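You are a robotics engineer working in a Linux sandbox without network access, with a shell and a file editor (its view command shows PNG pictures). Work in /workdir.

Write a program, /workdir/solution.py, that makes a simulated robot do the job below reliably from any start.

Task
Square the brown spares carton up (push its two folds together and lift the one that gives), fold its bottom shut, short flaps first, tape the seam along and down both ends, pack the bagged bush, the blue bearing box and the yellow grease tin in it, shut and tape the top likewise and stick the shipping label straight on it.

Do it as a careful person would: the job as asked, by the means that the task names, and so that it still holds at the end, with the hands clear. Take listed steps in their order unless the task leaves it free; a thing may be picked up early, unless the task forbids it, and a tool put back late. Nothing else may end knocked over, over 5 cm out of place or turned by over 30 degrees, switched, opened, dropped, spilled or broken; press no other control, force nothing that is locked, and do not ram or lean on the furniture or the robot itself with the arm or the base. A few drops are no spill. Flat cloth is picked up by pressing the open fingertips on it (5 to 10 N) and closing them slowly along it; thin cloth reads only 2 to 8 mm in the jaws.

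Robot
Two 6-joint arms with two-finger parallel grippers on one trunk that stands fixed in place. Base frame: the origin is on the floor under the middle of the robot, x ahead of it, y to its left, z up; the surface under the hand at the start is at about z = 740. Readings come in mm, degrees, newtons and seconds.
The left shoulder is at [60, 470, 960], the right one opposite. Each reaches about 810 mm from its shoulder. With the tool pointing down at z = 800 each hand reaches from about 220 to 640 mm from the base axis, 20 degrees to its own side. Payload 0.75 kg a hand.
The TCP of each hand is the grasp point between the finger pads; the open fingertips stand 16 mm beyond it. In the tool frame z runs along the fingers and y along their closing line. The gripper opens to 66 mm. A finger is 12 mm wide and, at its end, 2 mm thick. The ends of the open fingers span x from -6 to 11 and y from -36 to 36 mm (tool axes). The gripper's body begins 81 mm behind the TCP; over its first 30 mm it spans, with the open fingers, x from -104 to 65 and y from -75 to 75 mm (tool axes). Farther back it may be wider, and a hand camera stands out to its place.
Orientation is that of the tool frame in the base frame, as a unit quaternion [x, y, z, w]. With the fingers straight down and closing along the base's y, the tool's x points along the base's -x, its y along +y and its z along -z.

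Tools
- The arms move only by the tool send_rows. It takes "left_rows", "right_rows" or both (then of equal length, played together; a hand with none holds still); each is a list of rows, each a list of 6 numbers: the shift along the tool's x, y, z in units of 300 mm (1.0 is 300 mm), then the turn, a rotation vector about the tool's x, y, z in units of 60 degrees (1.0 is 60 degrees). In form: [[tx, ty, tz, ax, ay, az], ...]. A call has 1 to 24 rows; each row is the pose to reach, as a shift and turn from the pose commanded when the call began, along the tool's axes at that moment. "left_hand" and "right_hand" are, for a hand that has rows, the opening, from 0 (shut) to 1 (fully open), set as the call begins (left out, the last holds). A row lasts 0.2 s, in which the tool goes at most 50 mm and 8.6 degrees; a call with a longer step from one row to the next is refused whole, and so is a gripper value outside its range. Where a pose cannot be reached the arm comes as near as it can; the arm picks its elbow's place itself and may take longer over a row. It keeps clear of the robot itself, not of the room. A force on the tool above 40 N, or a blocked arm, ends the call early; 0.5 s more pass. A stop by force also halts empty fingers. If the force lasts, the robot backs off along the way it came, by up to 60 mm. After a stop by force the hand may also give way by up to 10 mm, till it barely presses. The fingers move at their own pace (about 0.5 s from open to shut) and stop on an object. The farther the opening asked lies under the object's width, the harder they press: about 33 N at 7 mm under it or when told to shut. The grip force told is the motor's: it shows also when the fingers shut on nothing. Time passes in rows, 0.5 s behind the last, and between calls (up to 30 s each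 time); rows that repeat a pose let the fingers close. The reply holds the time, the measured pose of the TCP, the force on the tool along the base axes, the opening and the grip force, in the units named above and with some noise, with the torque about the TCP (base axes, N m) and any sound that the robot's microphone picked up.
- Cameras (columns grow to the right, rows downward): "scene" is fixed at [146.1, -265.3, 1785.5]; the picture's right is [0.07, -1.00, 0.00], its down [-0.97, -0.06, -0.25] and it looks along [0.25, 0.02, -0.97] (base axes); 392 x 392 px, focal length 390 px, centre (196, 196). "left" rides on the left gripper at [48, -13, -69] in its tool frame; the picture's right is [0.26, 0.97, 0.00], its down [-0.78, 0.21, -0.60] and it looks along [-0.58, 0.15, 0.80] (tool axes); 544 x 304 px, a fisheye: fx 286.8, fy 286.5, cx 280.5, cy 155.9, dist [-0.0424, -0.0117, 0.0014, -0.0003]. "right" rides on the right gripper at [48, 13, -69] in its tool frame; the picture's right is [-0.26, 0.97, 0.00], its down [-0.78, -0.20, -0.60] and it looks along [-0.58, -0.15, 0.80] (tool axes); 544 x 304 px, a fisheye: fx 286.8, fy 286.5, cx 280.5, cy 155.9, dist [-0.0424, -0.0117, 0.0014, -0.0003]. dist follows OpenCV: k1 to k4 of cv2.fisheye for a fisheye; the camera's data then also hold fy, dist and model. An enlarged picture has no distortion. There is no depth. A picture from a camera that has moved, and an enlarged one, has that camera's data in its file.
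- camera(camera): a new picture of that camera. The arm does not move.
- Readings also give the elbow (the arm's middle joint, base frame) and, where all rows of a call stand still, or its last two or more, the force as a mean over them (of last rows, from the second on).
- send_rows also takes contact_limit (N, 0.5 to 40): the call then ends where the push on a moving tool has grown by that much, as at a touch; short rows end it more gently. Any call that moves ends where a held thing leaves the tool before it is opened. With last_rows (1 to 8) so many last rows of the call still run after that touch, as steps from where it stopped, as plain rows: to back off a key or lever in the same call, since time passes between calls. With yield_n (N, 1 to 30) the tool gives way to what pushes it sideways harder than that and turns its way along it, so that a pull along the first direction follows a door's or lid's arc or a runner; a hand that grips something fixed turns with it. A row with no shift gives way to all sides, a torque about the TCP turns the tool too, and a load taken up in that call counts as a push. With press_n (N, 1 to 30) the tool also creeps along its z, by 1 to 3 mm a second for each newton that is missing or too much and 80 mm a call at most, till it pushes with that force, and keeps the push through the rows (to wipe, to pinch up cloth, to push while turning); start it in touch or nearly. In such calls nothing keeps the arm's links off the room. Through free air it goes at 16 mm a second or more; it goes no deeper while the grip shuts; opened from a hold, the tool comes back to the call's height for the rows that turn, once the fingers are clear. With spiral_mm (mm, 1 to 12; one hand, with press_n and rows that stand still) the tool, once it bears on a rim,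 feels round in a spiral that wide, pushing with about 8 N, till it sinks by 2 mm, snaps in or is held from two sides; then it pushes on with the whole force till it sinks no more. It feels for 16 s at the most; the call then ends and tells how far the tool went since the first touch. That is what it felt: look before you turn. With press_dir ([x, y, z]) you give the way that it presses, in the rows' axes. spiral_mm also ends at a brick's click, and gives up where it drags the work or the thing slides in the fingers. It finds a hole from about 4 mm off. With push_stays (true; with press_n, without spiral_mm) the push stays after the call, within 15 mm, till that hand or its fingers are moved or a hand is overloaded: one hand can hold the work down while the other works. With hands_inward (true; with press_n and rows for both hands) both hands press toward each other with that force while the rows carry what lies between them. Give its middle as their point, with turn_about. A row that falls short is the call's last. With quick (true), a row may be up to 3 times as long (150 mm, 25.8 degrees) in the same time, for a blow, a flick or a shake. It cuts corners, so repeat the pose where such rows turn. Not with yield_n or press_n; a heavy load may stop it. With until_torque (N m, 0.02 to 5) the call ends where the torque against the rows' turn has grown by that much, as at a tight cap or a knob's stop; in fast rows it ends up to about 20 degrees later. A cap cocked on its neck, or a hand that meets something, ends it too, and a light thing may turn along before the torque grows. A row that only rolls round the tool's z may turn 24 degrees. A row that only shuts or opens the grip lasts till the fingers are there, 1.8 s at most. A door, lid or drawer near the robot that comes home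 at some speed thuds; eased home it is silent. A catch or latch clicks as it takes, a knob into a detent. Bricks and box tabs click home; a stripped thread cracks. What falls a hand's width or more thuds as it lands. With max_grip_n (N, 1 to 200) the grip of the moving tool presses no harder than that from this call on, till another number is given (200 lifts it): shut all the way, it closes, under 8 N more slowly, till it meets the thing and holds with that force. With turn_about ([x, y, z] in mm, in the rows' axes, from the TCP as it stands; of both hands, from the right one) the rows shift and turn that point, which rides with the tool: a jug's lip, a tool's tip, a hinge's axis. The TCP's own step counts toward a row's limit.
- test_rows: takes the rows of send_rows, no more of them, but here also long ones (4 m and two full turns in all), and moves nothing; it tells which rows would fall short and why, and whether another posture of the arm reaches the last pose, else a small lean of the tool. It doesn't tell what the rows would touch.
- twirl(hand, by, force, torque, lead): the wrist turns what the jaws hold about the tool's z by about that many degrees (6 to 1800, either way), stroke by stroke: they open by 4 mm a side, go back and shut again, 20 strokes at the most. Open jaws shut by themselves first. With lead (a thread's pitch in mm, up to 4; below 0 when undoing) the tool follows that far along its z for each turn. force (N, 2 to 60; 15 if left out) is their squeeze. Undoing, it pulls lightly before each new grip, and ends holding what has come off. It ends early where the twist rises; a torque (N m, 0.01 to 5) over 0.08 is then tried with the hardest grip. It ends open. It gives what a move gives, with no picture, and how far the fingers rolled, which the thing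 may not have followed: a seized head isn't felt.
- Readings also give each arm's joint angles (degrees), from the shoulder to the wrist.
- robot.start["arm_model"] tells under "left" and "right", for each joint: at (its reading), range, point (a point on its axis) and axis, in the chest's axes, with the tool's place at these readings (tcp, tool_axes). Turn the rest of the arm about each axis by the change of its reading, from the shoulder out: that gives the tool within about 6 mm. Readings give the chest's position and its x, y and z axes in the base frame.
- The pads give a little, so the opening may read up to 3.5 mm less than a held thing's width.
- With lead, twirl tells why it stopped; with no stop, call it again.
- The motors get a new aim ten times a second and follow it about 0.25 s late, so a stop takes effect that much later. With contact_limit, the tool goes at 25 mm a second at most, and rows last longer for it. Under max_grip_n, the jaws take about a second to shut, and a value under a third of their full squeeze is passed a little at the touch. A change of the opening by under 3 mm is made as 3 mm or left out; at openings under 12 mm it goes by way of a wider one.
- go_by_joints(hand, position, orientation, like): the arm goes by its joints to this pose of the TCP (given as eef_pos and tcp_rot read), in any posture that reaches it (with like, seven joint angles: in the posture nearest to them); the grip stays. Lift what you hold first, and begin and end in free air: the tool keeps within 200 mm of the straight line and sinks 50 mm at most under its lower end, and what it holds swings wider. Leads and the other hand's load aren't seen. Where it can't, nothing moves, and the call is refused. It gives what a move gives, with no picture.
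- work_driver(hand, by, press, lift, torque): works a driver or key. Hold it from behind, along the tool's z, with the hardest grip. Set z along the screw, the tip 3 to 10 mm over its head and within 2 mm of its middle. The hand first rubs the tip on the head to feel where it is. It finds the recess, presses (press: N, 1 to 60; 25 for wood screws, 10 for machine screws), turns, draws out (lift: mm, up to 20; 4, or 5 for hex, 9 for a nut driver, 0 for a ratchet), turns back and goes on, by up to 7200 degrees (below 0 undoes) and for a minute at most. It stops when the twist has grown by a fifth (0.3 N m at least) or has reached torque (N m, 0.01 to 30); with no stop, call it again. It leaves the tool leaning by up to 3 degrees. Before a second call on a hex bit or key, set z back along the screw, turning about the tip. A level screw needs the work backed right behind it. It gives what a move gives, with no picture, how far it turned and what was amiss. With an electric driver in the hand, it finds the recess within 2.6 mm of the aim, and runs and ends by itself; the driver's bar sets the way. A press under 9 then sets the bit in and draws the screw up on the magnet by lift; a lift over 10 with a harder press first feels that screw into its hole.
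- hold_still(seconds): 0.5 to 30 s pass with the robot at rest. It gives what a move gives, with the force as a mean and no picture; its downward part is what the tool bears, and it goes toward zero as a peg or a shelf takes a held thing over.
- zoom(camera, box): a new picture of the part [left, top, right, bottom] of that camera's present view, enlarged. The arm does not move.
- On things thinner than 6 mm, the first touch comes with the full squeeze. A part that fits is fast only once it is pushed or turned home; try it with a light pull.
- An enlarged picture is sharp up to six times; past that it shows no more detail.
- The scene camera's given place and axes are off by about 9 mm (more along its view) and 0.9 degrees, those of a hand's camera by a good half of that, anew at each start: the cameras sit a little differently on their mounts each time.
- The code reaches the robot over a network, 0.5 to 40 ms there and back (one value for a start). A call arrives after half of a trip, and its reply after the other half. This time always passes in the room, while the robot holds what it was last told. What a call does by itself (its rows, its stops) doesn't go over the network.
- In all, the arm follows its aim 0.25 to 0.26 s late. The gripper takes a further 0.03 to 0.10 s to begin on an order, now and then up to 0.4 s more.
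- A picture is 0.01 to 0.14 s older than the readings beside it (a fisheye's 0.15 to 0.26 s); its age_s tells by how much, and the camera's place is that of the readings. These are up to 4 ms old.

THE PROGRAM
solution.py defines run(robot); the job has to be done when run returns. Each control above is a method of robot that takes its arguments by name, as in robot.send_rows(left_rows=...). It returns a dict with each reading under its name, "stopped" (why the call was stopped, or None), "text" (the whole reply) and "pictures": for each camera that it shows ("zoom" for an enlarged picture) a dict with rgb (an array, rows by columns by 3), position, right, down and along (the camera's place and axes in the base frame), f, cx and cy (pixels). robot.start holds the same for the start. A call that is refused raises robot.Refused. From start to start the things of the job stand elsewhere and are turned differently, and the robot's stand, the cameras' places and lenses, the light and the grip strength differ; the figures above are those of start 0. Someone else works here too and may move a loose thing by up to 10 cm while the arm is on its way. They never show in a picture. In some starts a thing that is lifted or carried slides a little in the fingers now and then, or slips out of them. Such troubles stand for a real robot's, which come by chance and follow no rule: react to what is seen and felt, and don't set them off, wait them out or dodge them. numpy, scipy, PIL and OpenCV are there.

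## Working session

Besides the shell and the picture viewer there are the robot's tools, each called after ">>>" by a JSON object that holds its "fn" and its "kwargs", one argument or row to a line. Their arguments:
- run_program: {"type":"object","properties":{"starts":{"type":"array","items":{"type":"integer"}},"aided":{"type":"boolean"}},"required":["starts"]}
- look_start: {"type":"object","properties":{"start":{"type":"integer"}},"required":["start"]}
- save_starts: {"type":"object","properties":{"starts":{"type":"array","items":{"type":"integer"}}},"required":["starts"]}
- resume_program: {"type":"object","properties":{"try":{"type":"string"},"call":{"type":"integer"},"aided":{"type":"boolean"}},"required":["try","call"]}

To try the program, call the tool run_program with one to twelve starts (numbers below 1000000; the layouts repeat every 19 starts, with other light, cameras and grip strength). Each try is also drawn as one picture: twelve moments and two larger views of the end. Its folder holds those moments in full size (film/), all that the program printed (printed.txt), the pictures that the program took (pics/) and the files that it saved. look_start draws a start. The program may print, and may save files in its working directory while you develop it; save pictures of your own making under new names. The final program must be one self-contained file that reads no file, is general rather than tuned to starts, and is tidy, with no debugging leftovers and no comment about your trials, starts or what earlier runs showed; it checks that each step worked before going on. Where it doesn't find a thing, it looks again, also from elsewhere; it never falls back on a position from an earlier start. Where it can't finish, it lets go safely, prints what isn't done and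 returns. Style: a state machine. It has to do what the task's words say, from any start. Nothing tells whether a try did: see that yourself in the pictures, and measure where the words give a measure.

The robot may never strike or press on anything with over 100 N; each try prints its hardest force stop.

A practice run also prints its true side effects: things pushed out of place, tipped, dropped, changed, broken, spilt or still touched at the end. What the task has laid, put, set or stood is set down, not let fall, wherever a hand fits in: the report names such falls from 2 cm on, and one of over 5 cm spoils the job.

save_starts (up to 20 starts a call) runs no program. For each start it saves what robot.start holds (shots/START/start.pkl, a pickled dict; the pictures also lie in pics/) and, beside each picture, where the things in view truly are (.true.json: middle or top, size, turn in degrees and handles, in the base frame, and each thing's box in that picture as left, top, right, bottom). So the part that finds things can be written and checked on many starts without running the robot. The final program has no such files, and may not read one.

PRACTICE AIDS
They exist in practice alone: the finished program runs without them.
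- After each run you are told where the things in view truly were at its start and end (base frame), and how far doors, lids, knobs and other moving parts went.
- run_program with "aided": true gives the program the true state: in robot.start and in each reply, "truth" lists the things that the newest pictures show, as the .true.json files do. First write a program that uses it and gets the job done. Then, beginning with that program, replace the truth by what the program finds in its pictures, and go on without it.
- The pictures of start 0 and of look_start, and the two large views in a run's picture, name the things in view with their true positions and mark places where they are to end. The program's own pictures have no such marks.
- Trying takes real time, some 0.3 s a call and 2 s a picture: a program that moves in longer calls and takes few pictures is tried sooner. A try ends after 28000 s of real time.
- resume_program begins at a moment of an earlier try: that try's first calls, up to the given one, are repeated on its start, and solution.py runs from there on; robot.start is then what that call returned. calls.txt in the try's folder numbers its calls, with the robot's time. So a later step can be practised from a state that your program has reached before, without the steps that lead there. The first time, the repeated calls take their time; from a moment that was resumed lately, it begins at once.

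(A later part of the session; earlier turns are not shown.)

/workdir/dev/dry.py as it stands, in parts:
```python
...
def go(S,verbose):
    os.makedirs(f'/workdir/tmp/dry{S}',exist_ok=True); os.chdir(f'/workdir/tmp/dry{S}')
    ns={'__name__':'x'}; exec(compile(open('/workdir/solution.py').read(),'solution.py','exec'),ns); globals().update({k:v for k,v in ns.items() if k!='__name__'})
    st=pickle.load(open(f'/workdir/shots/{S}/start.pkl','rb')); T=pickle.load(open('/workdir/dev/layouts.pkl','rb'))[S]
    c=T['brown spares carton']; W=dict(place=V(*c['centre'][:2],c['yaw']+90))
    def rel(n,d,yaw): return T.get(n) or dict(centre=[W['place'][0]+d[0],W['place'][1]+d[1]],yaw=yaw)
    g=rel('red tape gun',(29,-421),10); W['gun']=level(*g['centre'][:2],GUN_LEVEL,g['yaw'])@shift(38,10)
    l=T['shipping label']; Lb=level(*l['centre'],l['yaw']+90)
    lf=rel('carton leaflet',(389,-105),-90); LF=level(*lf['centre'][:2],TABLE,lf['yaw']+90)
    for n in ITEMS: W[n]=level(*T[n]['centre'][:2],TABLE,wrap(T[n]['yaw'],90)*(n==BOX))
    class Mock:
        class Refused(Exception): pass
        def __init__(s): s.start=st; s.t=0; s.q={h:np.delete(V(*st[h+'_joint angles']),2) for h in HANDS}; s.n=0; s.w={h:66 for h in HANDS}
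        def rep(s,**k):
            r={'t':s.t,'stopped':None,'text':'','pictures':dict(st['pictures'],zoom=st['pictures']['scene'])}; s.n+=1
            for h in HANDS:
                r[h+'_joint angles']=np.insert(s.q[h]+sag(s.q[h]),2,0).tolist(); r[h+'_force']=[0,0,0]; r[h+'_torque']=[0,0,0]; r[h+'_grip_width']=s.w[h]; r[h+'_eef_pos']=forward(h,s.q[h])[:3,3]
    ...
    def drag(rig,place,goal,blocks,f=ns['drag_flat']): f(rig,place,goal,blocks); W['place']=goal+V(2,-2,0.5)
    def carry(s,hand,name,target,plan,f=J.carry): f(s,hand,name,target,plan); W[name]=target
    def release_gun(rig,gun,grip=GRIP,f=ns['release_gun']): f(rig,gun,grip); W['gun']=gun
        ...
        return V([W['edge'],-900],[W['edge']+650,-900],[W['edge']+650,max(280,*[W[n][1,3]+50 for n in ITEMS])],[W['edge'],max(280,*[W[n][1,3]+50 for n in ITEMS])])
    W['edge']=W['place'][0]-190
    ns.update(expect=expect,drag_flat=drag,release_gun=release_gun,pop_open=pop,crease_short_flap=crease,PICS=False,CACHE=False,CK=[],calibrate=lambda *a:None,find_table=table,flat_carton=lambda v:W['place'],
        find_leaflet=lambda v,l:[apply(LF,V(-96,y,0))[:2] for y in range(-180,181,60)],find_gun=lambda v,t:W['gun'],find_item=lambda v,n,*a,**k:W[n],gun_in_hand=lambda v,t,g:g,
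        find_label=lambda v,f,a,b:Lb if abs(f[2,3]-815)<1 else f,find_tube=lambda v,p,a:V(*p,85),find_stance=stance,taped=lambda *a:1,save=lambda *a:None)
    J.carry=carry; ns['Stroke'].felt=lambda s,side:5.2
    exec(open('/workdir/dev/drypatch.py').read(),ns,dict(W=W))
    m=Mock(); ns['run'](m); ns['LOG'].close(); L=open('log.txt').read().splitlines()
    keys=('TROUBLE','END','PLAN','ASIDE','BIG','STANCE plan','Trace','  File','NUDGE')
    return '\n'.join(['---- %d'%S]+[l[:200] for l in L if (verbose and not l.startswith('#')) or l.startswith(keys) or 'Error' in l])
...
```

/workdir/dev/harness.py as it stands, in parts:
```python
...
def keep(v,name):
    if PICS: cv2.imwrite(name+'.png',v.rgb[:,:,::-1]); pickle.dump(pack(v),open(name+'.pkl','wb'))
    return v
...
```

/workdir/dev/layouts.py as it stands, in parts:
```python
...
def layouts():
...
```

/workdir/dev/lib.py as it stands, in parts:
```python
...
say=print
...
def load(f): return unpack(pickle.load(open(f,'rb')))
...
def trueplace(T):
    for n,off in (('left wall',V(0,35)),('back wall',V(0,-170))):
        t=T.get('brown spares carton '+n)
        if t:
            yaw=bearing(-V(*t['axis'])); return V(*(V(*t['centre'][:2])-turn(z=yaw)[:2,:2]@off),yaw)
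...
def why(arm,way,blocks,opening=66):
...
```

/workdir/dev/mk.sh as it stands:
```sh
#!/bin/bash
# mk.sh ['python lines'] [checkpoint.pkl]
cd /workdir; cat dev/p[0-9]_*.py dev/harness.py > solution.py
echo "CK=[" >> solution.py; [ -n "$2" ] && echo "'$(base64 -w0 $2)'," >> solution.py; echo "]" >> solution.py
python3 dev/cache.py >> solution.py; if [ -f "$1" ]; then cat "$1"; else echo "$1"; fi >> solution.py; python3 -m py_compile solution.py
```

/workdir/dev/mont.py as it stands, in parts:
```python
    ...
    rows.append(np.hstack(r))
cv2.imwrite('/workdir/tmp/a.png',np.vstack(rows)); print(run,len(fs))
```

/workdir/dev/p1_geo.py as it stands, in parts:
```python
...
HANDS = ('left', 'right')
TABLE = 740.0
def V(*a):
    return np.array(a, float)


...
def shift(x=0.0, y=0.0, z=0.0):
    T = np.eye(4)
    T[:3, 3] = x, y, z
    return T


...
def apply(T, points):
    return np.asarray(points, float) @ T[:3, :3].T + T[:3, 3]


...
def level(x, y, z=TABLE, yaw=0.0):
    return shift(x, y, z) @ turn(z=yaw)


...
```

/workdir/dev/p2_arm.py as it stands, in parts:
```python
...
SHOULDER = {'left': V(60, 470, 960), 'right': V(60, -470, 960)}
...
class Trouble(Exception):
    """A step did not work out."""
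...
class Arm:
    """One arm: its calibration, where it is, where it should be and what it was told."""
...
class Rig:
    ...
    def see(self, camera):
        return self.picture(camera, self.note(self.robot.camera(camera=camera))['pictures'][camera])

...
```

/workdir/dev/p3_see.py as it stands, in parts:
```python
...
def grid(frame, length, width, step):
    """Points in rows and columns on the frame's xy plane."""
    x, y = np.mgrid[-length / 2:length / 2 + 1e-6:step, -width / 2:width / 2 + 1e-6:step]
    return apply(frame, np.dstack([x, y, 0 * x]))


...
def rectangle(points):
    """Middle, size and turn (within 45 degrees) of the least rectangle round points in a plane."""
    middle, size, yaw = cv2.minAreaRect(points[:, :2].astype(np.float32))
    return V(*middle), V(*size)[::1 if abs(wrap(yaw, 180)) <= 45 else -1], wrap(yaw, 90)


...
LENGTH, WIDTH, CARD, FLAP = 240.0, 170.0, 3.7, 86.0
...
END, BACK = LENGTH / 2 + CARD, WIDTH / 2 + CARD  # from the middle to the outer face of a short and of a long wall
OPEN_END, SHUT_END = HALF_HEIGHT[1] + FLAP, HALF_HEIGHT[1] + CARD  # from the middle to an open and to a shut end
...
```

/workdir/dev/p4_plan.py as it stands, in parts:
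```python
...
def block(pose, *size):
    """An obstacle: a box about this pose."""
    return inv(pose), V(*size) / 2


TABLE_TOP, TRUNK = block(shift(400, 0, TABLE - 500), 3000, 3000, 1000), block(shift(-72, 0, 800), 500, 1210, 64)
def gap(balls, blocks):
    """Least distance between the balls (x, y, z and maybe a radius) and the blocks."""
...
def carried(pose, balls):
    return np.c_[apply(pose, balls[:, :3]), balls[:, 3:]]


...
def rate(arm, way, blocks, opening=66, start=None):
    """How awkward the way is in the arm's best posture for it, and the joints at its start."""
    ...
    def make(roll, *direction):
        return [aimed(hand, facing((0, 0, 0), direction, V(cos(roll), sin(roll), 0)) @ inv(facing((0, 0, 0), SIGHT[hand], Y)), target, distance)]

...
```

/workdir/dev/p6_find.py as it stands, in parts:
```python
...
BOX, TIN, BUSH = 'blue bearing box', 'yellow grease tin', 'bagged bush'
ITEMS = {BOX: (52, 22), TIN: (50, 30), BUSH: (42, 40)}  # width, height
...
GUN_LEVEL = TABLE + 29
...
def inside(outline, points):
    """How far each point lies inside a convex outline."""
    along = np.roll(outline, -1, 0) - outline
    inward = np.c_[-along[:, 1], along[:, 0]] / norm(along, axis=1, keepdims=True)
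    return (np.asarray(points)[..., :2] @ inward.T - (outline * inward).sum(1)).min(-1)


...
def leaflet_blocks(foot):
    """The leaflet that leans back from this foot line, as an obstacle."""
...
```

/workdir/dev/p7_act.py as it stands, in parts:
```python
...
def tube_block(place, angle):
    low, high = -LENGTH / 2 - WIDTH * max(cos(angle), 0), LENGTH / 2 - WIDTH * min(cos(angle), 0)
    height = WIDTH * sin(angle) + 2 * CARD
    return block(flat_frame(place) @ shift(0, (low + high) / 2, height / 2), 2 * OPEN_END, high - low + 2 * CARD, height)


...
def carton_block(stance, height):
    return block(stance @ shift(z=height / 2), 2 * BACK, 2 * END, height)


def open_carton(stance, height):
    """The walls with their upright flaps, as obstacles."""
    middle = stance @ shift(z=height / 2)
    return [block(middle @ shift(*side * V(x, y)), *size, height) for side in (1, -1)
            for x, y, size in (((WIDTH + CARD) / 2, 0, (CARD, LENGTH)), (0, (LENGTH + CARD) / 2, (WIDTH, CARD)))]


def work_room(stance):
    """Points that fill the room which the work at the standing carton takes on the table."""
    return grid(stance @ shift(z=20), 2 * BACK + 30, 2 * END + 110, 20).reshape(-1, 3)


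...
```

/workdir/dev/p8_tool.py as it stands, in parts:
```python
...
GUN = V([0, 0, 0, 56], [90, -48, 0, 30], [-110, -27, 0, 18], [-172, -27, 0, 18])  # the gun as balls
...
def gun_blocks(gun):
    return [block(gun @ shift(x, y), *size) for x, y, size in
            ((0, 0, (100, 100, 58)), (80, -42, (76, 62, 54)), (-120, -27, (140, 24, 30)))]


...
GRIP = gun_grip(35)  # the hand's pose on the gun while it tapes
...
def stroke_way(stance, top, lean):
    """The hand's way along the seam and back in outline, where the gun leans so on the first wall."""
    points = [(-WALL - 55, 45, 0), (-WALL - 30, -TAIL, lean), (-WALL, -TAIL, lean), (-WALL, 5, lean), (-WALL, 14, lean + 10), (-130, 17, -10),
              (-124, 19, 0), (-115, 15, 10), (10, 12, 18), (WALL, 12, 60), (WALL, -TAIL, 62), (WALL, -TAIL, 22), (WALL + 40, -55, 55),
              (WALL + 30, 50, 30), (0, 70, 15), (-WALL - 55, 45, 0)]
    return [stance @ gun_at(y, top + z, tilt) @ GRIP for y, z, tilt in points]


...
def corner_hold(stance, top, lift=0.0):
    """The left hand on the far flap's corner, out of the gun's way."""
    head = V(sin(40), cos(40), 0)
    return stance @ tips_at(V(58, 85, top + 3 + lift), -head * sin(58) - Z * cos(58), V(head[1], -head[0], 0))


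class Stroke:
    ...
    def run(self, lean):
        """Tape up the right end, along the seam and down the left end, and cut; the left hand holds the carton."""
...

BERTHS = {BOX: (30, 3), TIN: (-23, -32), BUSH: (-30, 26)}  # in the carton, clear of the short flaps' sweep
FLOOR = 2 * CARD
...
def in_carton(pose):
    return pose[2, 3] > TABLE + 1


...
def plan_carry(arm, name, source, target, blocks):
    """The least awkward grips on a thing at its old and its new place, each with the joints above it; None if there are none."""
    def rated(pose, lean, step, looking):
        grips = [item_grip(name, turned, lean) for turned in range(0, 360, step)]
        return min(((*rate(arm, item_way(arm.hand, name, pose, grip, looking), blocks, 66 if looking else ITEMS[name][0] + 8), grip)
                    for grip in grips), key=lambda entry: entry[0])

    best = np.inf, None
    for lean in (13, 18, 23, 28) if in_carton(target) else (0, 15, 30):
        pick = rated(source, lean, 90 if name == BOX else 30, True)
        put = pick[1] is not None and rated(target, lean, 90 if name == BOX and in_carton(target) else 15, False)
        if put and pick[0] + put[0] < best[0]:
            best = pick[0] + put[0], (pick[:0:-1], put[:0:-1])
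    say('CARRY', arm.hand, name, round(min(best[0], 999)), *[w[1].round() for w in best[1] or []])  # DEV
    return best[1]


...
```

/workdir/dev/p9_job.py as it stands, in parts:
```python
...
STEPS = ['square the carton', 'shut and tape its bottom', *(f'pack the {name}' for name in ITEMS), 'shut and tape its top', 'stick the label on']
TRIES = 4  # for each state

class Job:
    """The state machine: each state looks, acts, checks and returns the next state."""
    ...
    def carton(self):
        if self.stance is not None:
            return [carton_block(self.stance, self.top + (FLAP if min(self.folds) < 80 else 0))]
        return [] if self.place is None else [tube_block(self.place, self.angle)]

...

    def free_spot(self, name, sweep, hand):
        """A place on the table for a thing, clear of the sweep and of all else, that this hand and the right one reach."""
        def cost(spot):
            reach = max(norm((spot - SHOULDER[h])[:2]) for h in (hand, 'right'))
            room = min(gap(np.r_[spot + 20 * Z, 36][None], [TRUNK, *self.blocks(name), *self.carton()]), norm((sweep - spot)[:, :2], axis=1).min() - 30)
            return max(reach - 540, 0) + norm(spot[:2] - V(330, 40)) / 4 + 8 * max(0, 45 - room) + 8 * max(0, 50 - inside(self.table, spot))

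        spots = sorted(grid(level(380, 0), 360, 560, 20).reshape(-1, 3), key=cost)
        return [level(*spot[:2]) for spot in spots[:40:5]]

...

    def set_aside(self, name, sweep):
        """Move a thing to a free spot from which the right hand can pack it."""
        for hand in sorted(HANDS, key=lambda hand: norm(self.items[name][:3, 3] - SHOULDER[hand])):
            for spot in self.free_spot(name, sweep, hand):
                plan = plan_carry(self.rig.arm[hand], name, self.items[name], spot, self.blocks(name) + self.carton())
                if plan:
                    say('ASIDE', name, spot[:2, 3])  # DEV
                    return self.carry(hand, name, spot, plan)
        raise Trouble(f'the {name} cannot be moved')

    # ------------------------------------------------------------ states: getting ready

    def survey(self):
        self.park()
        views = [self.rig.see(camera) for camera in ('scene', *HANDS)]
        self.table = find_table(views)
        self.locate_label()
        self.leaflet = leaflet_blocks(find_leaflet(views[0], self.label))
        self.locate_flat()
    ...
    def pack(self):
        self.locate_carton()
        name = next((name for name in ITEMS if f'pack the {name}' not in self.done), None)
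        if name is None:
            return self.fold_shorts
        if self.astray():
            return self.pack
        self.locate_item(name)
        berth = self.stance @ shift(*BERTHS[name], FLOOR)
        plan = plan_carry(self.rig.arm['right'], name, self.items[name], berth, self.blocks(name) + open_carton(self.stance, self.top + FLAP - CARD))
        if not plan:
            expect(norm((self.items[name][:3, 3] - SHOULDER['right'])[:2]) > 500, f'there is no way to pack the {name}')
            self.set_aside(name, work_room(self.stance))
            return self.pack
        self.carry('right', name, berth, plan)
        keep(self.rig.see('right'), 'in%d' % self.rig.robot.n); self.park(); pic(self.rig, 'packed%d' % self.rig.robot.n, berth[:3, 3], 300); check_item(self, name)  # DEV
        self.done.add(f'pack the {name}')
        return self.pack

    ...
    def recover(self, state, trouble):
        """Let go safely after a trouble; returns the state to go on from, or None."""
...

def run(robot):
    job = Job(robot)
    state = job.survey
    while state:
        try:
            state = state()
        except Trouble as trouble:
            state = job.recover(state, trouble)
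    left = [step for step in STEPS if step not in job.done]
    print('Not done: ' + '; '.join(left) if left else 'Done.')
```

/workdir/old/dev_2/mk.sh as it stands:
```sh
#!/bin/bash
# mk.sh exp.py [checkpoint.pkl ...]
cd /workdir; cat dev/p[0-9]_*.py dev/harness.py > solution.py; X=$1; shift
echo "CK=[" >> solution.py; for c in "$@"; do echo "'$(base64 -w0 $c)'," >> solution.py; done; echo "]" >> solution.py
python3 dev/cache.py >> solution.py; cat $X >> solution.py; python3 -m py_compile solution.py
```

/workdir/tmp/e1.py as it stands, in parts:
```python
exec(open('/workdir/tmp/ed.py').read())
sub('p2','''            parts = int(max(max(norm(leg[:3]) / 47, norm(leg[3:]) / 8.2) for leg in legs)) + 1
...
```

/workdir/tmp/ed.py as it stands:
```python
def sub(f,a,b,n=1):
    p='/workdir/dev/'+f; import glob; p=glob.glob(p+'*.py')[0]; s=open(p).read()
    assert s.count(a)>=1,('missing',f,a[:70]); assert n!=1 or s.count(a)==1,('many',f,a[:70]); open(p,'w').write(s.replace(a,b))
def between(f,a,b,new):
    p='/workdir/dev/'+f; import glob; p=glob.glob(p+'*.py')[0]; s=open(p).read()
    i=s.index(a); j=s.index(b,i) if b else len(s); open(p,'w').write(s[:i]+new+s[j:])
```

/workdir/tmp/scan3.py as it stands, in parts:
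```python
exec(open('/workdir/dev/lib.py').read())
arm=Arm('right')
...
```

```bash
cd /workdir; cat > tmp/e2.py <<'E'
exec(open('/workdir/tmp/ed.py').read())
sub('p8',"BERTHS = {BOX: (30, 3), TIN: (-23, -32), BUSH: (-30, 26)}  # in the carton, clear of the short flaps' sweep",
 "BERTHS = {BOX: level(29, 0, 0, 45), TIN: shift(-28, -33), BUSH: shift(-28, 29)}  # in the carton, clear of the short flaps' sweep")
sub('p8',"90 if name == BOX and in_carton(target) else 15","90 if name == BOX else 15")
sub('p8',"(13, 18, 23, 28) if in_carton(target)","(18, 23, 28) if in_carton(target)")
between('p9','    def free_spot','    def carry','''    def free_spots(self, name, sweep):
        """Places on the table for a thing that both hands reach, clear of the sweep and of all else; the best first."""
        blocks, spots = [TRUNK, *self.blocks(name), *self.carton()], []
        for spot in grid(level(380, 100), 320, 400, 20).reshape(-1, 3):
            room = min(gap(np.r_[spot + 20 * Z, 36][None], blocks), norm((sweep - spot)[:, :2], axis=1).min() - 30)
            if room > 15 and inside(self.table, spot) > 40 and norm(spot - self.items[name][:3, 3]) > 25:
                spots.append((norm(spot[:2] - V(320, 40)) + 4 * max(0, 45 - room), *spot[:2]))
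        return [level(x, y, TABLE, 15) for _, x, y in sorted(spots)]

    def plan_packing(self, name, source):
        stance = self.work if self.stance is None else self.stance
        berth = stance @ shift(z=FLOOR) @ BERTHS[name]
        plan = plan_carry(self.rig.arm['right'], name, source, berth, self.blocks(name) + open_carton(stance, 2 * SHUT_END + FLAP - CARD))
        return plan and (berth, plan)

''')
between('p9','    def set_aside','    # ------------------------------------------------------------ states: getting','''    def set_aside(self, name, sweep):
        """Move a thing to a free spot; if there is one, to one from which the right hand can pack it."""
        source, spots = self.items[name], self.free_spots(name, sweep)
        for spot in itertools.chain((spot for spot in spots[:24:2] if self.plan_packing(name, spot)), spots[:60:6]):
            for hand in sorted(HANDS, key=lambda hand: norm(source[:3, 3] - SHOULDER[hand])):
                plan = plan_carry(self.rig.arm[hand], name, source, spot, self.blocks(name) + self.carton())
                if plan:
                    say('ASIDE', name, hand, source[:2, 3], spot[:2, 3])  # DEV
                    return self.carry(hand, name, spot, plan)
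        raise Trouble(f'the {name} cannot be moved')

''')
between('p9',"        berth = self.stance @ shift(*BERTHS","        keep(self.rig.see('right'), 'in","""        plan = self.plan_packing(name, self.items[name])
        if not plan:
            self.set_aside(name, work_room(self.stance))
            return self.pack
        self.carry('right', name, *plan)
        berth = plan[0]  # DEV
""")
sub('p9',"TRIES = 4  # for each state","TRIES, VISITS = 4, 16  # the most troubles in a state, and the most times that it is entered")
between('p9','def run(robot)',None,'''def run(robot):
    job = Job(robot)
    state, visits = job.survey, Counter()
    while state and visits[state] < VISITS:
        visits[state] += 1
        try:
            state = state()
        except Trouble as trouble:
            state = job.recover(state, trouble)
    left = [step for step in STEPS if step not in job.done]
    print('Not done: ' + '; '.join(left) if left else 'Done.')
''')
sub('harness',"    while state:\n","    visits=Counter()\n    while state and visits[state]<VISITS:\n        visits[state]+=1\n")
E
python3 tmp/e2.py; cat > dev/drypatch.py <<'E'
_h=open('/workdir/dev/lib.py').read(); exec(_h[_h.index('def why'):],globals())
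def _choose(arm,make,options,blocks,opening=66,start=None,f=choose):
    options=list(options)
    try: return f(arm,make,options,blocks,opening,start)
    except Trouble:
        for o in options[:12]: say('WHY',V(*o),why(arm,make(*o),blocks,opening))
        raise
globals().update(choose=_choose,TRIES=1)
E
sed -i "s/keys=('TROUBLE',/keys=('WHY','TROUBLE',/" dev/dry.py; dev/mk.sh; time timeout 500 python3 dev/dry.py 0,2,4,1
```

```text
---- 0
STANCE plan 350 -185 30 0
PLAN [ 386. -213.   11.] -> [ 386. -213.   11.] 45 room, cost (7, 106)
ASIDE blue bearing box left [350. 136.] [300. 140.]
ASIDE yellow grease tin left [474. 160.] [380. 100.]
WHY [ 1.  0. 42.] room -23(b9@4/22) jolt 21@19 marg 5(q2@4) q5 10 q3 47 | room -23(b9@4/22) jolt 357@17 marg -4(q6@18) q5 10 q3 47
WHY [  1.   0. -42.] room -23(b9@4/22) jolt 10@20 marg 5(q2@4) q5 18 q3 47 | room -23(b9@4/22) jolt 358@16 marg -4(q6@17) q5 18 q3 47
WHY [-1.  0. 42.] room -18(b9@5/23) jolt 357@18 marg -5(q6@19) q5 9 q3 51 | room -18(b9@5/23) jolt 22@20 marg 6(q2@5) q5 9 q3 51
WHY [ -1.   0. -42.] room -18(b9@5/23) jolt 357@17 marg -5(q6@18) q5 17 q3 51 | room -18(b9@5/23) jolt 11@20 marg 6(q2@5) q5 17 q3 51
TROUBLE take_label the left arm finds no clear way to do it | expect:113 < expect:37 < choose:654 < _choose:4 < take_label:2070
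END t 676 calls 400 ['stick the label on'] {'take_label': 1}
---- 2
STANCE plan 350 -185 30 0
PLAN [ 354. -200.   -9.] -> [ 340. -220.    0.] 45 room, cost (15, 153)
ASIDE blue bearing box left [318.   8.] [240.  80.]
PLAN [ 354. -200.   -9.] -> [ 340. -220.    0.] 45 room, cost (15, 153)
PLAN [ 342.  -222.     0.5] -> [ 342.  -222.     0.5] 45 room, cost (15, 84)
WHY [-30.  15.  15.   1.] room -40(b5@19/22) jolt 14@5 marg 4(q5@21) q5 83 q3 66 | room -40(b5@19/22) jolt 346@5 marg -17(q5@21) q5 83 q3 66
WHY [-30.  15.  15.  -1.] room -42(b5@18/21) jolt 346@4 marg -3(q6@0) q5 83 q3 64 | room -42(b5@18/21) jolt 14@4 marg -17(q5@20) q5 83 q3 64
WHY [-30.  23.  23.   1.] room -51(b5@18/22) jolt 15@4 marg -1(q5@21) q5 76 q3 59 | room -51(b5@18/22) jolt 353@0 marg -22(q5@21) q5 76 q3 59
WHY [-30.  23.  23.  -1.] room -53(b5@19/23) jolt 356@0 marg -3(q6@0) q5 76 q3 57 | room -53(b5@19/23) jolt 15@5 marg -22(q5@22) q5 76 q3 57
WHY [-30.  30.  30.   1.] room -58(b5@19/23) jolt 16@5 marg -5(q5@22) q5 70 q3 52 | room -58(b5@19/23) jolt 355@0 marg -26(q5@22) q5 70 q3 52
WHY [-30.  30.  30.  -1.] room -59(b5@19/23) jolt 355@1 marg -5(q5@22) q5 70 q3 50 | room -59(b5@19/23) jolt 16@5 marg -26(q5@22) q5 70 q3 50
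WHY [-45.  15.  15.   1.] room -29(b5@18/22) jolt 14@4 marg 7(q5@21) q5 84 q3 69 | room -29(b5@18/22) jolt 346@5 marg -14(q5@21) q5 84 q3 69
WHY [-45.  15.  15.  -1.] room -31(b5@18/22) jolt 346@5 marg -4(q6@6) q5 84 q3 68 | room -31(b5@18/22) jolt 14@4 marg -14(q5@21) q5 84 q3 68
WHY [-45.  23.  23.   1.] room -35(b5@19/22) jolt 16@5 marg 5(q5@21) q5 78 q3 64 | room -35(b5@19/22) jolt 345@6 marg -16(q5@21) q5 78 q3 64
WHY [-45.  23.  23.  -1.] room -35(b5@18/21) jolt 345@5 marg -1(q6@6) q5 78 q3 63 | room -35(b5@18/21) jolt 16@4 marg -16(q5@20) q5 78 q3 63
WHY [-45.  30.  30.   1.] room -37(b5@18/21) jolt 17@4 marg 2(q5@20) q5 72 q3 58 | room -37(b5@18/21) jolt 344@5 marg -19(q5@20) q5 72 q3 58
WHY [-45.  30.  30.  -1.] room -37(b5@18/22) jolt 344@5 marg 2(q5@21) q5 72 q3 57 | room -37(b5@18/22) jolt 17@4 marg -19(q5@21) q5 72 q3 57
TROUBLE stand_up the right arm finds no clear way to do it | expect:113 < expect:37 < choose:654 < _choose:4 < turn_carton:1284 < stand_up:1910
END t 92 calls 82 ['shut and tape its bottom', 'pack the blue bearing box', 'pack the yellow grease tin', 'pack the bagged bush', 'shut and tape its top', 'stick the label on'] {'stand_up': 1}
---- 4
STANCE plan 350 -185 30 0
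PLAN [ 344. -136.   10.] -> [ 344. -136.   10.] 90 room, cost (13, 98)
WHY [  0.  15. -25.   1.] room -5(b7@3/36) jolt 352@25 marg -2(q6@25) q5 89 q3 77 | room -5(b7@3/36) jolt 9@19 marg -9(q5@14) q5 89 q3 77
WHY [  0.  15. -25.  -1.] room -16(b7@32/36) jolt 9@19 marg 11(q5@14) q5 89 q3 78 | room -16(b7@32/36) jolt 352@25 marg -10(q5@14) q5 89 q3 78
WHY [  0.  25. -30.   1.] room 7(b7@3/35) jolt 351@24 marg -2(q6@24) q5 85 q3 80 | room 7(b7@3/35) jolt 9@18 marg -11(q5@13) q5 85 q3 80
WHY [  0.  25. -30.  -1.] room -2(b7@31/34) jolt 9@26 marg 10(q5@13) q5 85 q3 80 | room -2(b7@31/34) jolt 352@24 marg -11(q5@13) q5 85 q3 80
WHY [-15.  15. -25.   1.] room 6(b7@4/36) jolt 352@27 marg -1(q6@27) q5 85 q3 81 | room 6(b7@4/36) jolt 9@19 marg -9(q5@14) q5 85 q3 81
WHY [-15.  15. -25.  -1.] room -18(b7@31/35) jolt 9@5 marg 12(q5@13) q5 85 q3 82 | room -18(b7@31/35) jolt 352@26 marg -9(q5@13) q5 85 q3 82
WHY [-15.  25. -30.   1.] room 10(b7@4/36) jolt 351@27 marg -1(q6@27) q5 80 q3 85 | room 10(b7@4/36) jolt 9@29 marg -10(q5@14) q5 80 q3 85
WHY [-15.  25. -30.  -1.] room -4(b7@32/36) jolt 9@6 marg 11(q5@14) q5 80 q3 85 | room -4(b7@32/36) jolt 352@27 marg -10(q5@14) q5 80 q3 85
WHY [ 15.  15. -25.   1.] room -17(b7@2/34) jolt 353@22 marg -3(q6@22) q5 95 q3 73 | room -17(b7@2/34) jolt 9@18 marg -11(q5@9) q5 95 q3 73
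WHY [ 15.  15. -25.  -1.] room -18(b7@31/34) jolt 9@18 marg 10(q5@9) q5 94 q3 73 | room -18(b7@31/34) jolt 353@22 marg -11(q5@9) q5 94 q3 73
WHY [ 15.  25. -30.   1.] room 10(b7@3/36) jolt 353@23 marg -3(q6@23) q5 92 q3 73 | room 10(b7@3/36) jolt 9@19 marg -13(q5@14) q5 92 q3 73
WHY [ 15.  25. -30.  -1.] room -4(b7@31/34) jolt 9@18 marg 8(q5@13) q5 92 q3 73 | room -4(b7@31/34) jolt 353@22 marg -13(q5@13) q5 92 q3 73
TROUBLE turn_over the right arm finds no clear way to do it | expect:113 < expect:37 < choose:654 < _choose:4 < turn_carton:1284 < turn_over:2032
END t 292 calls 173 ['pack the blue bearing box', 'pack the yellow grease tin', 'pack the bagged bush', 'shut and tape its top', 'stick the label on'] {'turn_over': 1}
---- 1
STANCE plan 370 -215 30 36
PLAN [ 407. -162.  -21.] -> [ 340. -220.    0.] 0 room, cost (13, 187)
PLAN [ 342.  -222.     0.5] -> [ 342.  -222.     0.5] 0 room, cost (14, 59)
ASIDE blue bearing box right [232. -16.] [300.   0.]
ASIDE bagged bush left [269. 177.] [300.  40.]
END t 750 calls 457 [] {}
real	0m15.239s
user	0m23.847s
sys	0m0.231s
```

```bash
cd /workdir; cat > tmp/top.py <<'E'
exec(open('/workdir/dev/lib.py').read())
A=pickle.load(open('/workdir/dev/layouts.pkl','rb')); ims=[]
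k=0.27
def P(p): return (int((350-p[1])*k),int((850-p[0])*k))
def box(im,b,c):
    T=inv(b[0]); h=b[1]; cv2.polylines(im,[np.array([P(apply(T,V(i*h[0],j*h[1],-h[2]))) for i,j in((1,1),(1,-1),(-1,-1),(-1,1))])],True,c,1)
for S in range(19):
    T=A[S]; im=np.full((int(760*k),int(1200*k),3),255,np.uint8)
    c=T['brown spares carton']; pl=V(*c['centre'][:2],c['yaw']+90)
    def rel(n,d,yaw): return T.get(n) or dict(centre=[pl[0]+d[0],pl[1]+d[1]],yaw=yaw)
    g=rel('red tape gun',(29,-421),10); G=level(*g['centre'][:2],GUN_LEVEL,g['yaw'])@shift(38,10)
    l=T['shipping label']; Lb=level(*l['centre'],l['yaw']+90)
    lf=rel('carton leaflet',(389,-105),-90); LF=level(*lf['centre'][:2],TABLE,lf['yaw']+90)
    for b in gun_blocks(G): box(im,b,(0,0,255))
    for b in leaflet_blocks([apply(LF,V(-96,y,0))[:2] for y in range(-180,181,60)]): box(im,b,(128,128,128))
    box(im,block(Lb@shift(26,0,-37),118,120,75),(0,0,0)); box(im,TRUNK,(0,0,0)); box(im,tube_block(pl,2),(0,160,220))
    for n in ITEMS: cv2.circle(im,P(T[n]['centre']),int(26*k),(255,0,0),1)
    box(im,carton_block(level(350,-185,TABLE,30),100),(0,128,0)); cv2.putText(im,str(S)+(' L?' if 'carton leaflet' not in T else ''),(3,14),0,0.5,(0,0,0))
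    cv2.rectangle(im,(0,0),(im.shape[1]-1,im.shape[0]-1),(200,200,200)); ims.append(im)
    print(S,np.round(lf['centre'][:2]),lf['yaw'],lf.get('size'))
ims.append(ims[0]*0+255); cv2.imwrite('/workdir/tmp/a.png',np.vstack([np.hstack(ims[i:i+4]) for i in range(0,20,4)]))
E
python3 tmp/top.py
```

```text
0 [ 740. -391.] -95.0 [420.0, 193.0, 265.0]
1 [ 727. -214.] -86.0 [420.0, 193.0, 265.0]
2 [ 643. -319.] -91.0 [420.0, 193.0, 265.0]
3 [ 809. -200.] -90 None
4 [ 733. -241.] -90 None
5 [ 809. -300.] -90 None
6 [ 759. -300.] -90 None
7 [ 809. -250.] -90 None
8 [ 711. -316.] -89.0 [420.0, 193.0, 265.0]
9 [ 691. -328.] -96.0 [420.0, 193.0, 265.0]
10 [ 859. -350.] -90.0 [420.0, 193.0, 265.0]
11 [ 842. -299.] -90 None
12 [ 620. -392.] -91.0 [420.0, 193.0, 265.0]
13 [ 759. -250.] -90 None
14 [ 787. -298.] -92.0 [420.0, 193.0, 265.0]
15 [ 709. -150.] -90 None
16 [ 779. -363.] -90 None
17 [ 759. -300.] -90.0 [420.0, 193.0, 265.0]
18 [ 723. -277.] -101.0 [420.0, 193.0, 265.0]
```

View /workdir/tmp/a.png

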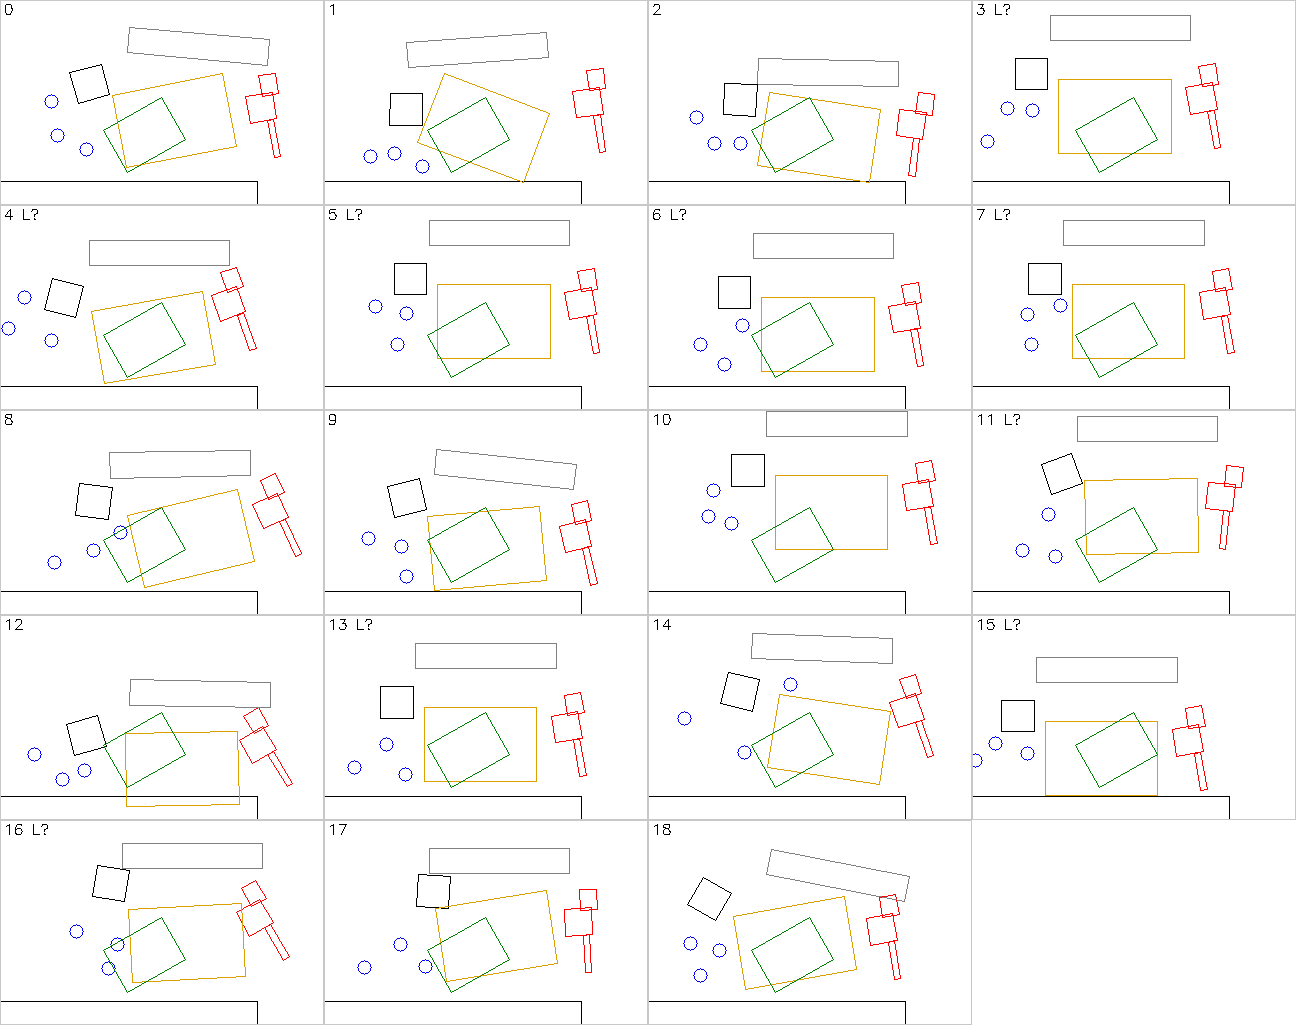

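```bash
cd /workdir; cat > dev/stscan.py <<'E'
exec(open('/workdir/dev/lib.py').read())
say=lambda *a:None; show=pic=walls=lambda *a,**k:None
A=pickle.load(open('/workdir/dev/layouts.pkl','rb'))
def world(S):
    T=A[S]; c=T['brown spares carton']; pl=V(*c['centre'][:2],c['yaw']+90)
    def rel(n,d,yaw): return T.get(n) or dict(centre=[pl[0]+d[0],pl[1]+d[1]],yaw=yaw)
    g=rel('red tape gun',(29,-421),10); G=level(*g['centre'][:2],GUN_LEVEL,g['yaw'])@shift(38,10)
    l=T['shipping label']; Lb=level(*l['centre'],l['yaw']+90)
    lf=rel('carton leaflet',(389,-105),-90); LF=level(*lf['centre'][:2],TABLE,lf['yaw']+90)
    return dict(place=pl,G=G,Lb=Lb,leaf=leaflet_blocks([apply(LF,V(-96,y,0))[:2] for y in range(-180,181,60)]),feeder=[block(Lb@shift(26,0,-37.5),118,120,75)],gun=gun_blocks(G))
class Stop(Exception): pass
REC=[]
def choose(arm,make,options,blocks,opening=66,start=None):
    (c,q),o=min(((rate(arm,make(*o),blocks,opening,start),o) for o in options),key=lambda e:e[0][0]); REC.append(c)
    if len(REC)>=NEED: raise Stop
    return o,q
_cb=choose_both
def choose_both(rig,make,options,blocks):
    REC.extend(min(rate(rig.arm[h],make(h,*o),blocks,0)[0] for o in options[h]) for h in HANDS); raise Stop
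travel=lambda *a:None
class R:
    arm={h:Arm(h) for h in HANDS}
    def grip(s,*a,**k): pass
def cost(n,f,*a):
    global NEED; NEED=n; REC.clear()
    try: f(R(),*a)
    except Stop: pass
    return '/'.join('%3d'%c if c<999 else ' --' for c in REC)
def stroke(st,top,bl):
    arm=Arm('right'); arm.load=carried(inv(GRIP),GUN); c=min(rate(arm,stroke_way(st,top,l),bl,22)[0] for l in(-45,-35,-25))
    d=rate(Arm('left'),[corner_hold(st,top,30),corner_hold(st,top)],bl,20)[0]
    return '/'.join('%3d'%c if c<999 else ' --' for c in (d,c))
def line(st,w=None):
    bl=w['leaf']+w['feeder']+w['gun'] if w else []; b2=bl[:2]
    room=gap(grid(st@shift(z=50),2*BACK,2*END,11).reshape(-1,3),[TRUNK]+bl)
    return ' '.join(['room %3d'%room,'up',cost(2,turn_carton,level(340,-245,TABLE,0),st,(OPEN_END,BACK,BACK),90,(0,30),bl),'flip',cost(2,turn_carton,st,st,(BACK,OPEN_END,SHUT_END),180,(0,-30),bl)]+
      [f'|sh {cost(2,fold_short_flaps,st,top,bl)} cr {cost(1,crease_short_flap,st,top,1,bl)} lo {cost(2,fold_long_flaps,st,top,bl)} st {stroke(st,top,b2)}' for top in (191.3,109)])
if __name__=='__main__':
    from multiprocessing import Pool
    w=None if sys.argv[1]=='-' else world(int(sys.argv[1]))
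    def f(o): return '%d %d %2d '%o+line(level(o[0],o[1],TABLE,o[2]),w)
    with Pool(2) as p: print('\n'.join(p.map(f,list(itertools.product(*eval(sys.argv[2]))))))
E
time python3 dev/stscan.py - '(320,350,390),(-150,-190,-230,-270),(12,22,32,42)'
```

```text
320 -150 12 room  30 up  27/ 37 flip  36/ 30 |sh  19/ 19 cr  20 lo  28/ 20 st  19/ -- |sh  20/ 19 cr  15 lo  35/ 26 st  18/ --
320 -150 22 room  15 up  27/ 38 flip  29/ 29 |sh  18/ 18 cr  19 lo  18/ 21 st  20/ -- |sh  19/ 17 cr  15 lo  44/ 23 st  20/ --
320 -150 32 room   4 up  27/ 45 flip  92/ 35 |sh  19/ 18 cr  17 lo  15/ 22 st  23/ 52 |sh  20/ 17 cr  14 lo  45/ 22 st  22/133
320 -150 42 room  -3 up  26/ 55 flip  --/ 39 |sh  20/ 19 cr  16 lo  15/ 22 st  30/ 38 |sh  20/ 16 cr  14 lo  19/ 23 st  25/ --
320 -190 12 room  30 up  28/ 37 flip  36/ 30 |sh  21/ 20 cr  17 lo  45/ 21 st  19/ -- |sh  20/ 19 cr  15 lo  50/ 26 st  23/ --
320 -190 22 room  15 up  29/ 39 flip  29/ 29 |sh  20/ 18 cr  16 lo  30/ 22 st  20/ 78 |sh  21/ 17 cr  14 lo  38/ 23 st  20/103
320 -190 32 room   4 up  28/ 48 flip  99/ 38 |sh  21/ 18 cr  15 lo  18/ 23 st  22/ 43 |sh  20/ 17 cr  14 lo  28/ 22 st  22/125
320 -190 42 room  -3 up  27/ -- flip  --/ 42 |sh  21/ 19 cr  15 lo  16/ 23 st  29/ 40 |sh  21/ 16 cr  13 lo  18/ 23 st  27/ --
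320 -230 12 room  30 up  29/ 37 flip  36/ 30 |sh  22/ 20 cr  16 lo  --/ 22 st  41/123 |sh  24/ 19 cr  15 lo 100/ 25 st  31/ 99
320 -230 22 room  15 up  30/ 43 flip  38/ 33 |sh  23/ 18 cr  16 lo  48/ 23 st  19/ 45 |sh  22/ 17 cr  14 lo  57/ 23 st  21/ 90
320 -230 32 room   4 up  30/ 51 flip 107/ 41 |sh  22/ 18 cr  15 lo  31/ 23 st  21/ 44 |sh  25/ 16 cr  14 lo  39/ 23 st  22/125
320 -230 42 room  -3 up  34/ -- flip  --/ 45 |sh  24/ 19 cr  15 lo  20/ 23 st  26/ 43 |sh  25/ 16 cr  14 lo  31/ 24 st  31/ --
320 -270 12 room  30 up  31/ 39 flip  37/ 34 |sh  26/ 19 cr  16 lo  --/ 24 st  --/ 49 |sh  46/ 18 cr  15 lo  --/ 24 st  --/ 84
320 -270 22 room  15 up  31/ 47 flip  48/ 36 |sh  24/ 18 cr  15 lo  --/ 24 st  23/ 46 |sh  40/ 17 cr  14 lo  --/ 23 st  27/ 89
320 -270 32 room   4 up  31/ 55 flip 120/ 43 |sh  29/ 18 cr  15 lo  --/ 24 st  19/ 47 |sh  37/ 16 cr  14 lo  --/ 24 st  21/126
320 -270 42 room  -3 up  44/ -- flip  --/ -- |sh  48/ 19 cr  14 lo  --/ 24 st  23/ 47 |sh  39/ 16 cr  14 lo  --/ 24 st  33/ --
350 -150 12 room  60 up  27/ 37 flip  27/ 30 |sh  20/ 19 cr  23 lo  41/ 20 st  19/ -- |sh  20/ 18 cr  15 lo  38/ 24 st  21/ --
350 -150 22 room  45 up  28/ 39 flip  20/ 29 |sh  19/ 18 cr  20 lo  18/ 21 st  20/ -- |sh  20/ 17 cr  15 lo  42/ 22 st  20/ --
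350 -150 32 room  34 up  28/ 48 flip  49/ 33 |sh  19/ 19 cr  18 lo  15/ 22 st  22/ 47 |sh  20/ 17 cr  14 lo  43/ 23 st  21/101
350 -150 42 room  26 up  28/ -- flip  --/ 40 |sh  20/ 21 cr  16 lo  15/ 23 st  27/ 35 |sh  20/ 17 cr  13 lo  22/ 24 st  25/116
350 -190 12 room  60 up  28/ 38 flip  27/ 30 |sh  21/ 19 cr  18 lo  --/ 21 st  25/ -- |sh  21/ 18 cr  15 lo  64/ 24 st  28/ --
350 -190 22 room  45 up  29/ 42 flip  24/ 29 |sh  21/ 18 cr  17 lo  44/ 22 st  19/ 74 |sh  23/ 17 cr  14 lo  43/ 22 st  19/106
350 -190 32 room  34 up  29/ 51 flip  56/ 37 |sh  22/ 19 cr  16 lo  21/ 22 st  21/ 41 |sh  21/ 17 cr  14 lo  32/ 23 st  22/ 99
350 -190 42 room  26 up  29/ -- flip  --/ 43 |sh  22/ 20 cr  15 lo  17/ 22 st  26/ 38 |sh  22/ 16 cr  13 lo  21/ 23 st  26/123
350 -230 12 room  60 up  30/ 38 flip  30/ 29 |sh  23/ 19 cr  16 lo  --/ 22 st  --/ -- |sh  28/ 18 cr  14 lo  --/ 23 st  --/ --
350 -230 22 room  45 up  30/ 46 flip  30/ 32 |sh  25/ 18 cr  16 lo  --/ 23 st  19/ 43 |sh  25/ 17 cr  14 lo  77/ 22 st  24/ 94
350 -230 32 room  34 up  31/ 55 flip  64/ 40 |sh  23/ 19 cr  15 lo  37/ 23 st  20/ 41 |sh  28/ 16 cr  14 lo  49/ 23 st  20/ 99
350 -230 42 room  26 up  33/ -- flip  --/ -- |sh  24/ 20 cr  14 lo  25/ 23 st  24/ 41 |sh  27/ 16 cr  13 lo  33/ 23 st  26/129
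350 -270 12 room  60 up  31/ 41 flip  31/ 29 |sh  32/ 18 cr  16 lo  --/ 23 st  --/ 46 |sh  44/ 17 cr  14 lo  --/ 23 st  --/ 91
350 -270 22 room  45 up  32/ 50 flip  41/ 35 |sh  28/ 18 cr  15 lo  --/ 23 st  --/ 44 |sh  52/ 17 cr  14 lo  --/ 23 st  --/ 92
350 -270 32 room  34 up  32/ -- flip  74/ 44 |sh  33/ 19 cr  15 lo  --/ 23 st  18/ 43 |sh  42/ 16 cr  14 lo  --/ 24 st  24/102
350 -270 42 room  26 up  42/ -- flip  --/ -- |sh  --/ 20 cr  14 lo  --/ 24 st  21/ 45 |sh  44/ 16 cr  13 lo  --/ 24 st  24/132
390 -150 12 room 100 up  28/ 39 flip  25/ 30 |sh  21/ 18 cr  50 lo  74/ 20 st  27/ -- |sh  21/ 17 cr  16 lo  47/ 22 st  29/ --
390 -150 22 room  85 up  28/ 42 flip  21/ 29 |sh  20/ 18 cr  25 lo  30/ 21 st  19/ -- |sh  21/ 17 cr  15 lo  41/ 23 st  19/ --
390 -150 32 room  74 up  29/ 55 flip  22/ 34 |sh  20/ 21 cr  20 lo  18/ 23 st  21/ 44 |sh  21/ 17 cr  14 lo  36/ 24 st  21/100
390 -150 42 room  66 up  30/ -- flip  22/ 44 |sh  21/ 26 cr  18 lo  17/ 24 st  24/ 33 |sh  21/ 17 cr  13 lo  23/ 24 st  24/ 88
390 -190 12 room 100 up  29/ 39 flip  25/ 29 |sh  22/ 18 cr  21 lo  --/ 21 st  --/ -- |sh  23/ 17 cr  15 lo  --/ 22 st  --/ --
390 -190 22 room  85 up  30/ 46 flip  26/ 30 |sh  23/ 18 cr  18 lo  66/ 22 st  18/ 79 |sh  21/ 17 cr  14 lo  79/ 23 st  24/108
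390 -190 32 room  74 up  31/ 57 flip  27/ 37 |sh  23/ 20 cr  17 lo  37/ 22 st  20/ 37 |sh  21/ 17 cr  14 lo  41/ 24 st  20/ 92
390 -190 42 room  66 up  31/ -- flip  30/ -- |sh  22/ 24 cr  15 lo  22/ 23 st  23/ 36 |sh  23/ 17 cr  13 lo  30/ 24 st  24/ 97
390 -230 12 room 100 up  30/ 40 flip  27/ 29 |sh  25/ 18 cr  18 lo  --/ 22 st  --/ -- |sh  35/ 17 cr  14 lo  --/ 22 st  --/ --
390 -230 22 room  85 up  31/ 50 flip  26/ 33 |sh  23/ 19 cr  16 lo  --/ 22 st  54/ 41 |sh  33/ 17 cr  14 lo  --/ 23 st  32/100
390 -230 32 room  74 up  32/ -- flip  35/ 40 |sh  23/ 20 cr  15 lo  --/ 22 st  19/ 38 |sh  34/ 16 cr  13 lo  79/ 23 st  22/ 97
390 -230 42 room  66 up  32/ -- flip  40/ -- |sh  27/ 22 cr  14 lo  55/ 22 st  21/ 40 |sh  30/ 17 cr  13 lo  44/ 23 st  23/102
390 -270 12 room 100 up  36/ 44 flip  31/ 29 |sh  --/ 18 cr  16 lo  --/ 23 st  --/ 42 |sh  --/ 17 cr  14 lo  --/ 22 st  --/ 99
390 -270 22 room  85 up  33/ 54 flip  34/ 36 |sh  60/ 19 cr  15 lo  --/ 23 st  --/ 40 |sh  55/ 16 cr  14 lo  --/ 23 st  --/ 98
390 -270 32 room  74 up  34/ -- flip  44/ 44 |sh  --/ 20 cr  15 lo  --/ 23 st  25/ 40 |sh  51/ 16 cr  13 lo  --/ 23 st  29/102
390 -270 42 room  66 up  39/ -- flip  52/ -- |sh  --/ 22 cr  14 lo  --/ 25 st  18/ 49 |sh  --/ 17 cr  13 lo  --/ 23 st  24/109
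real	0m36.458s
user	1m7.332s
sys	0m0.080s
```

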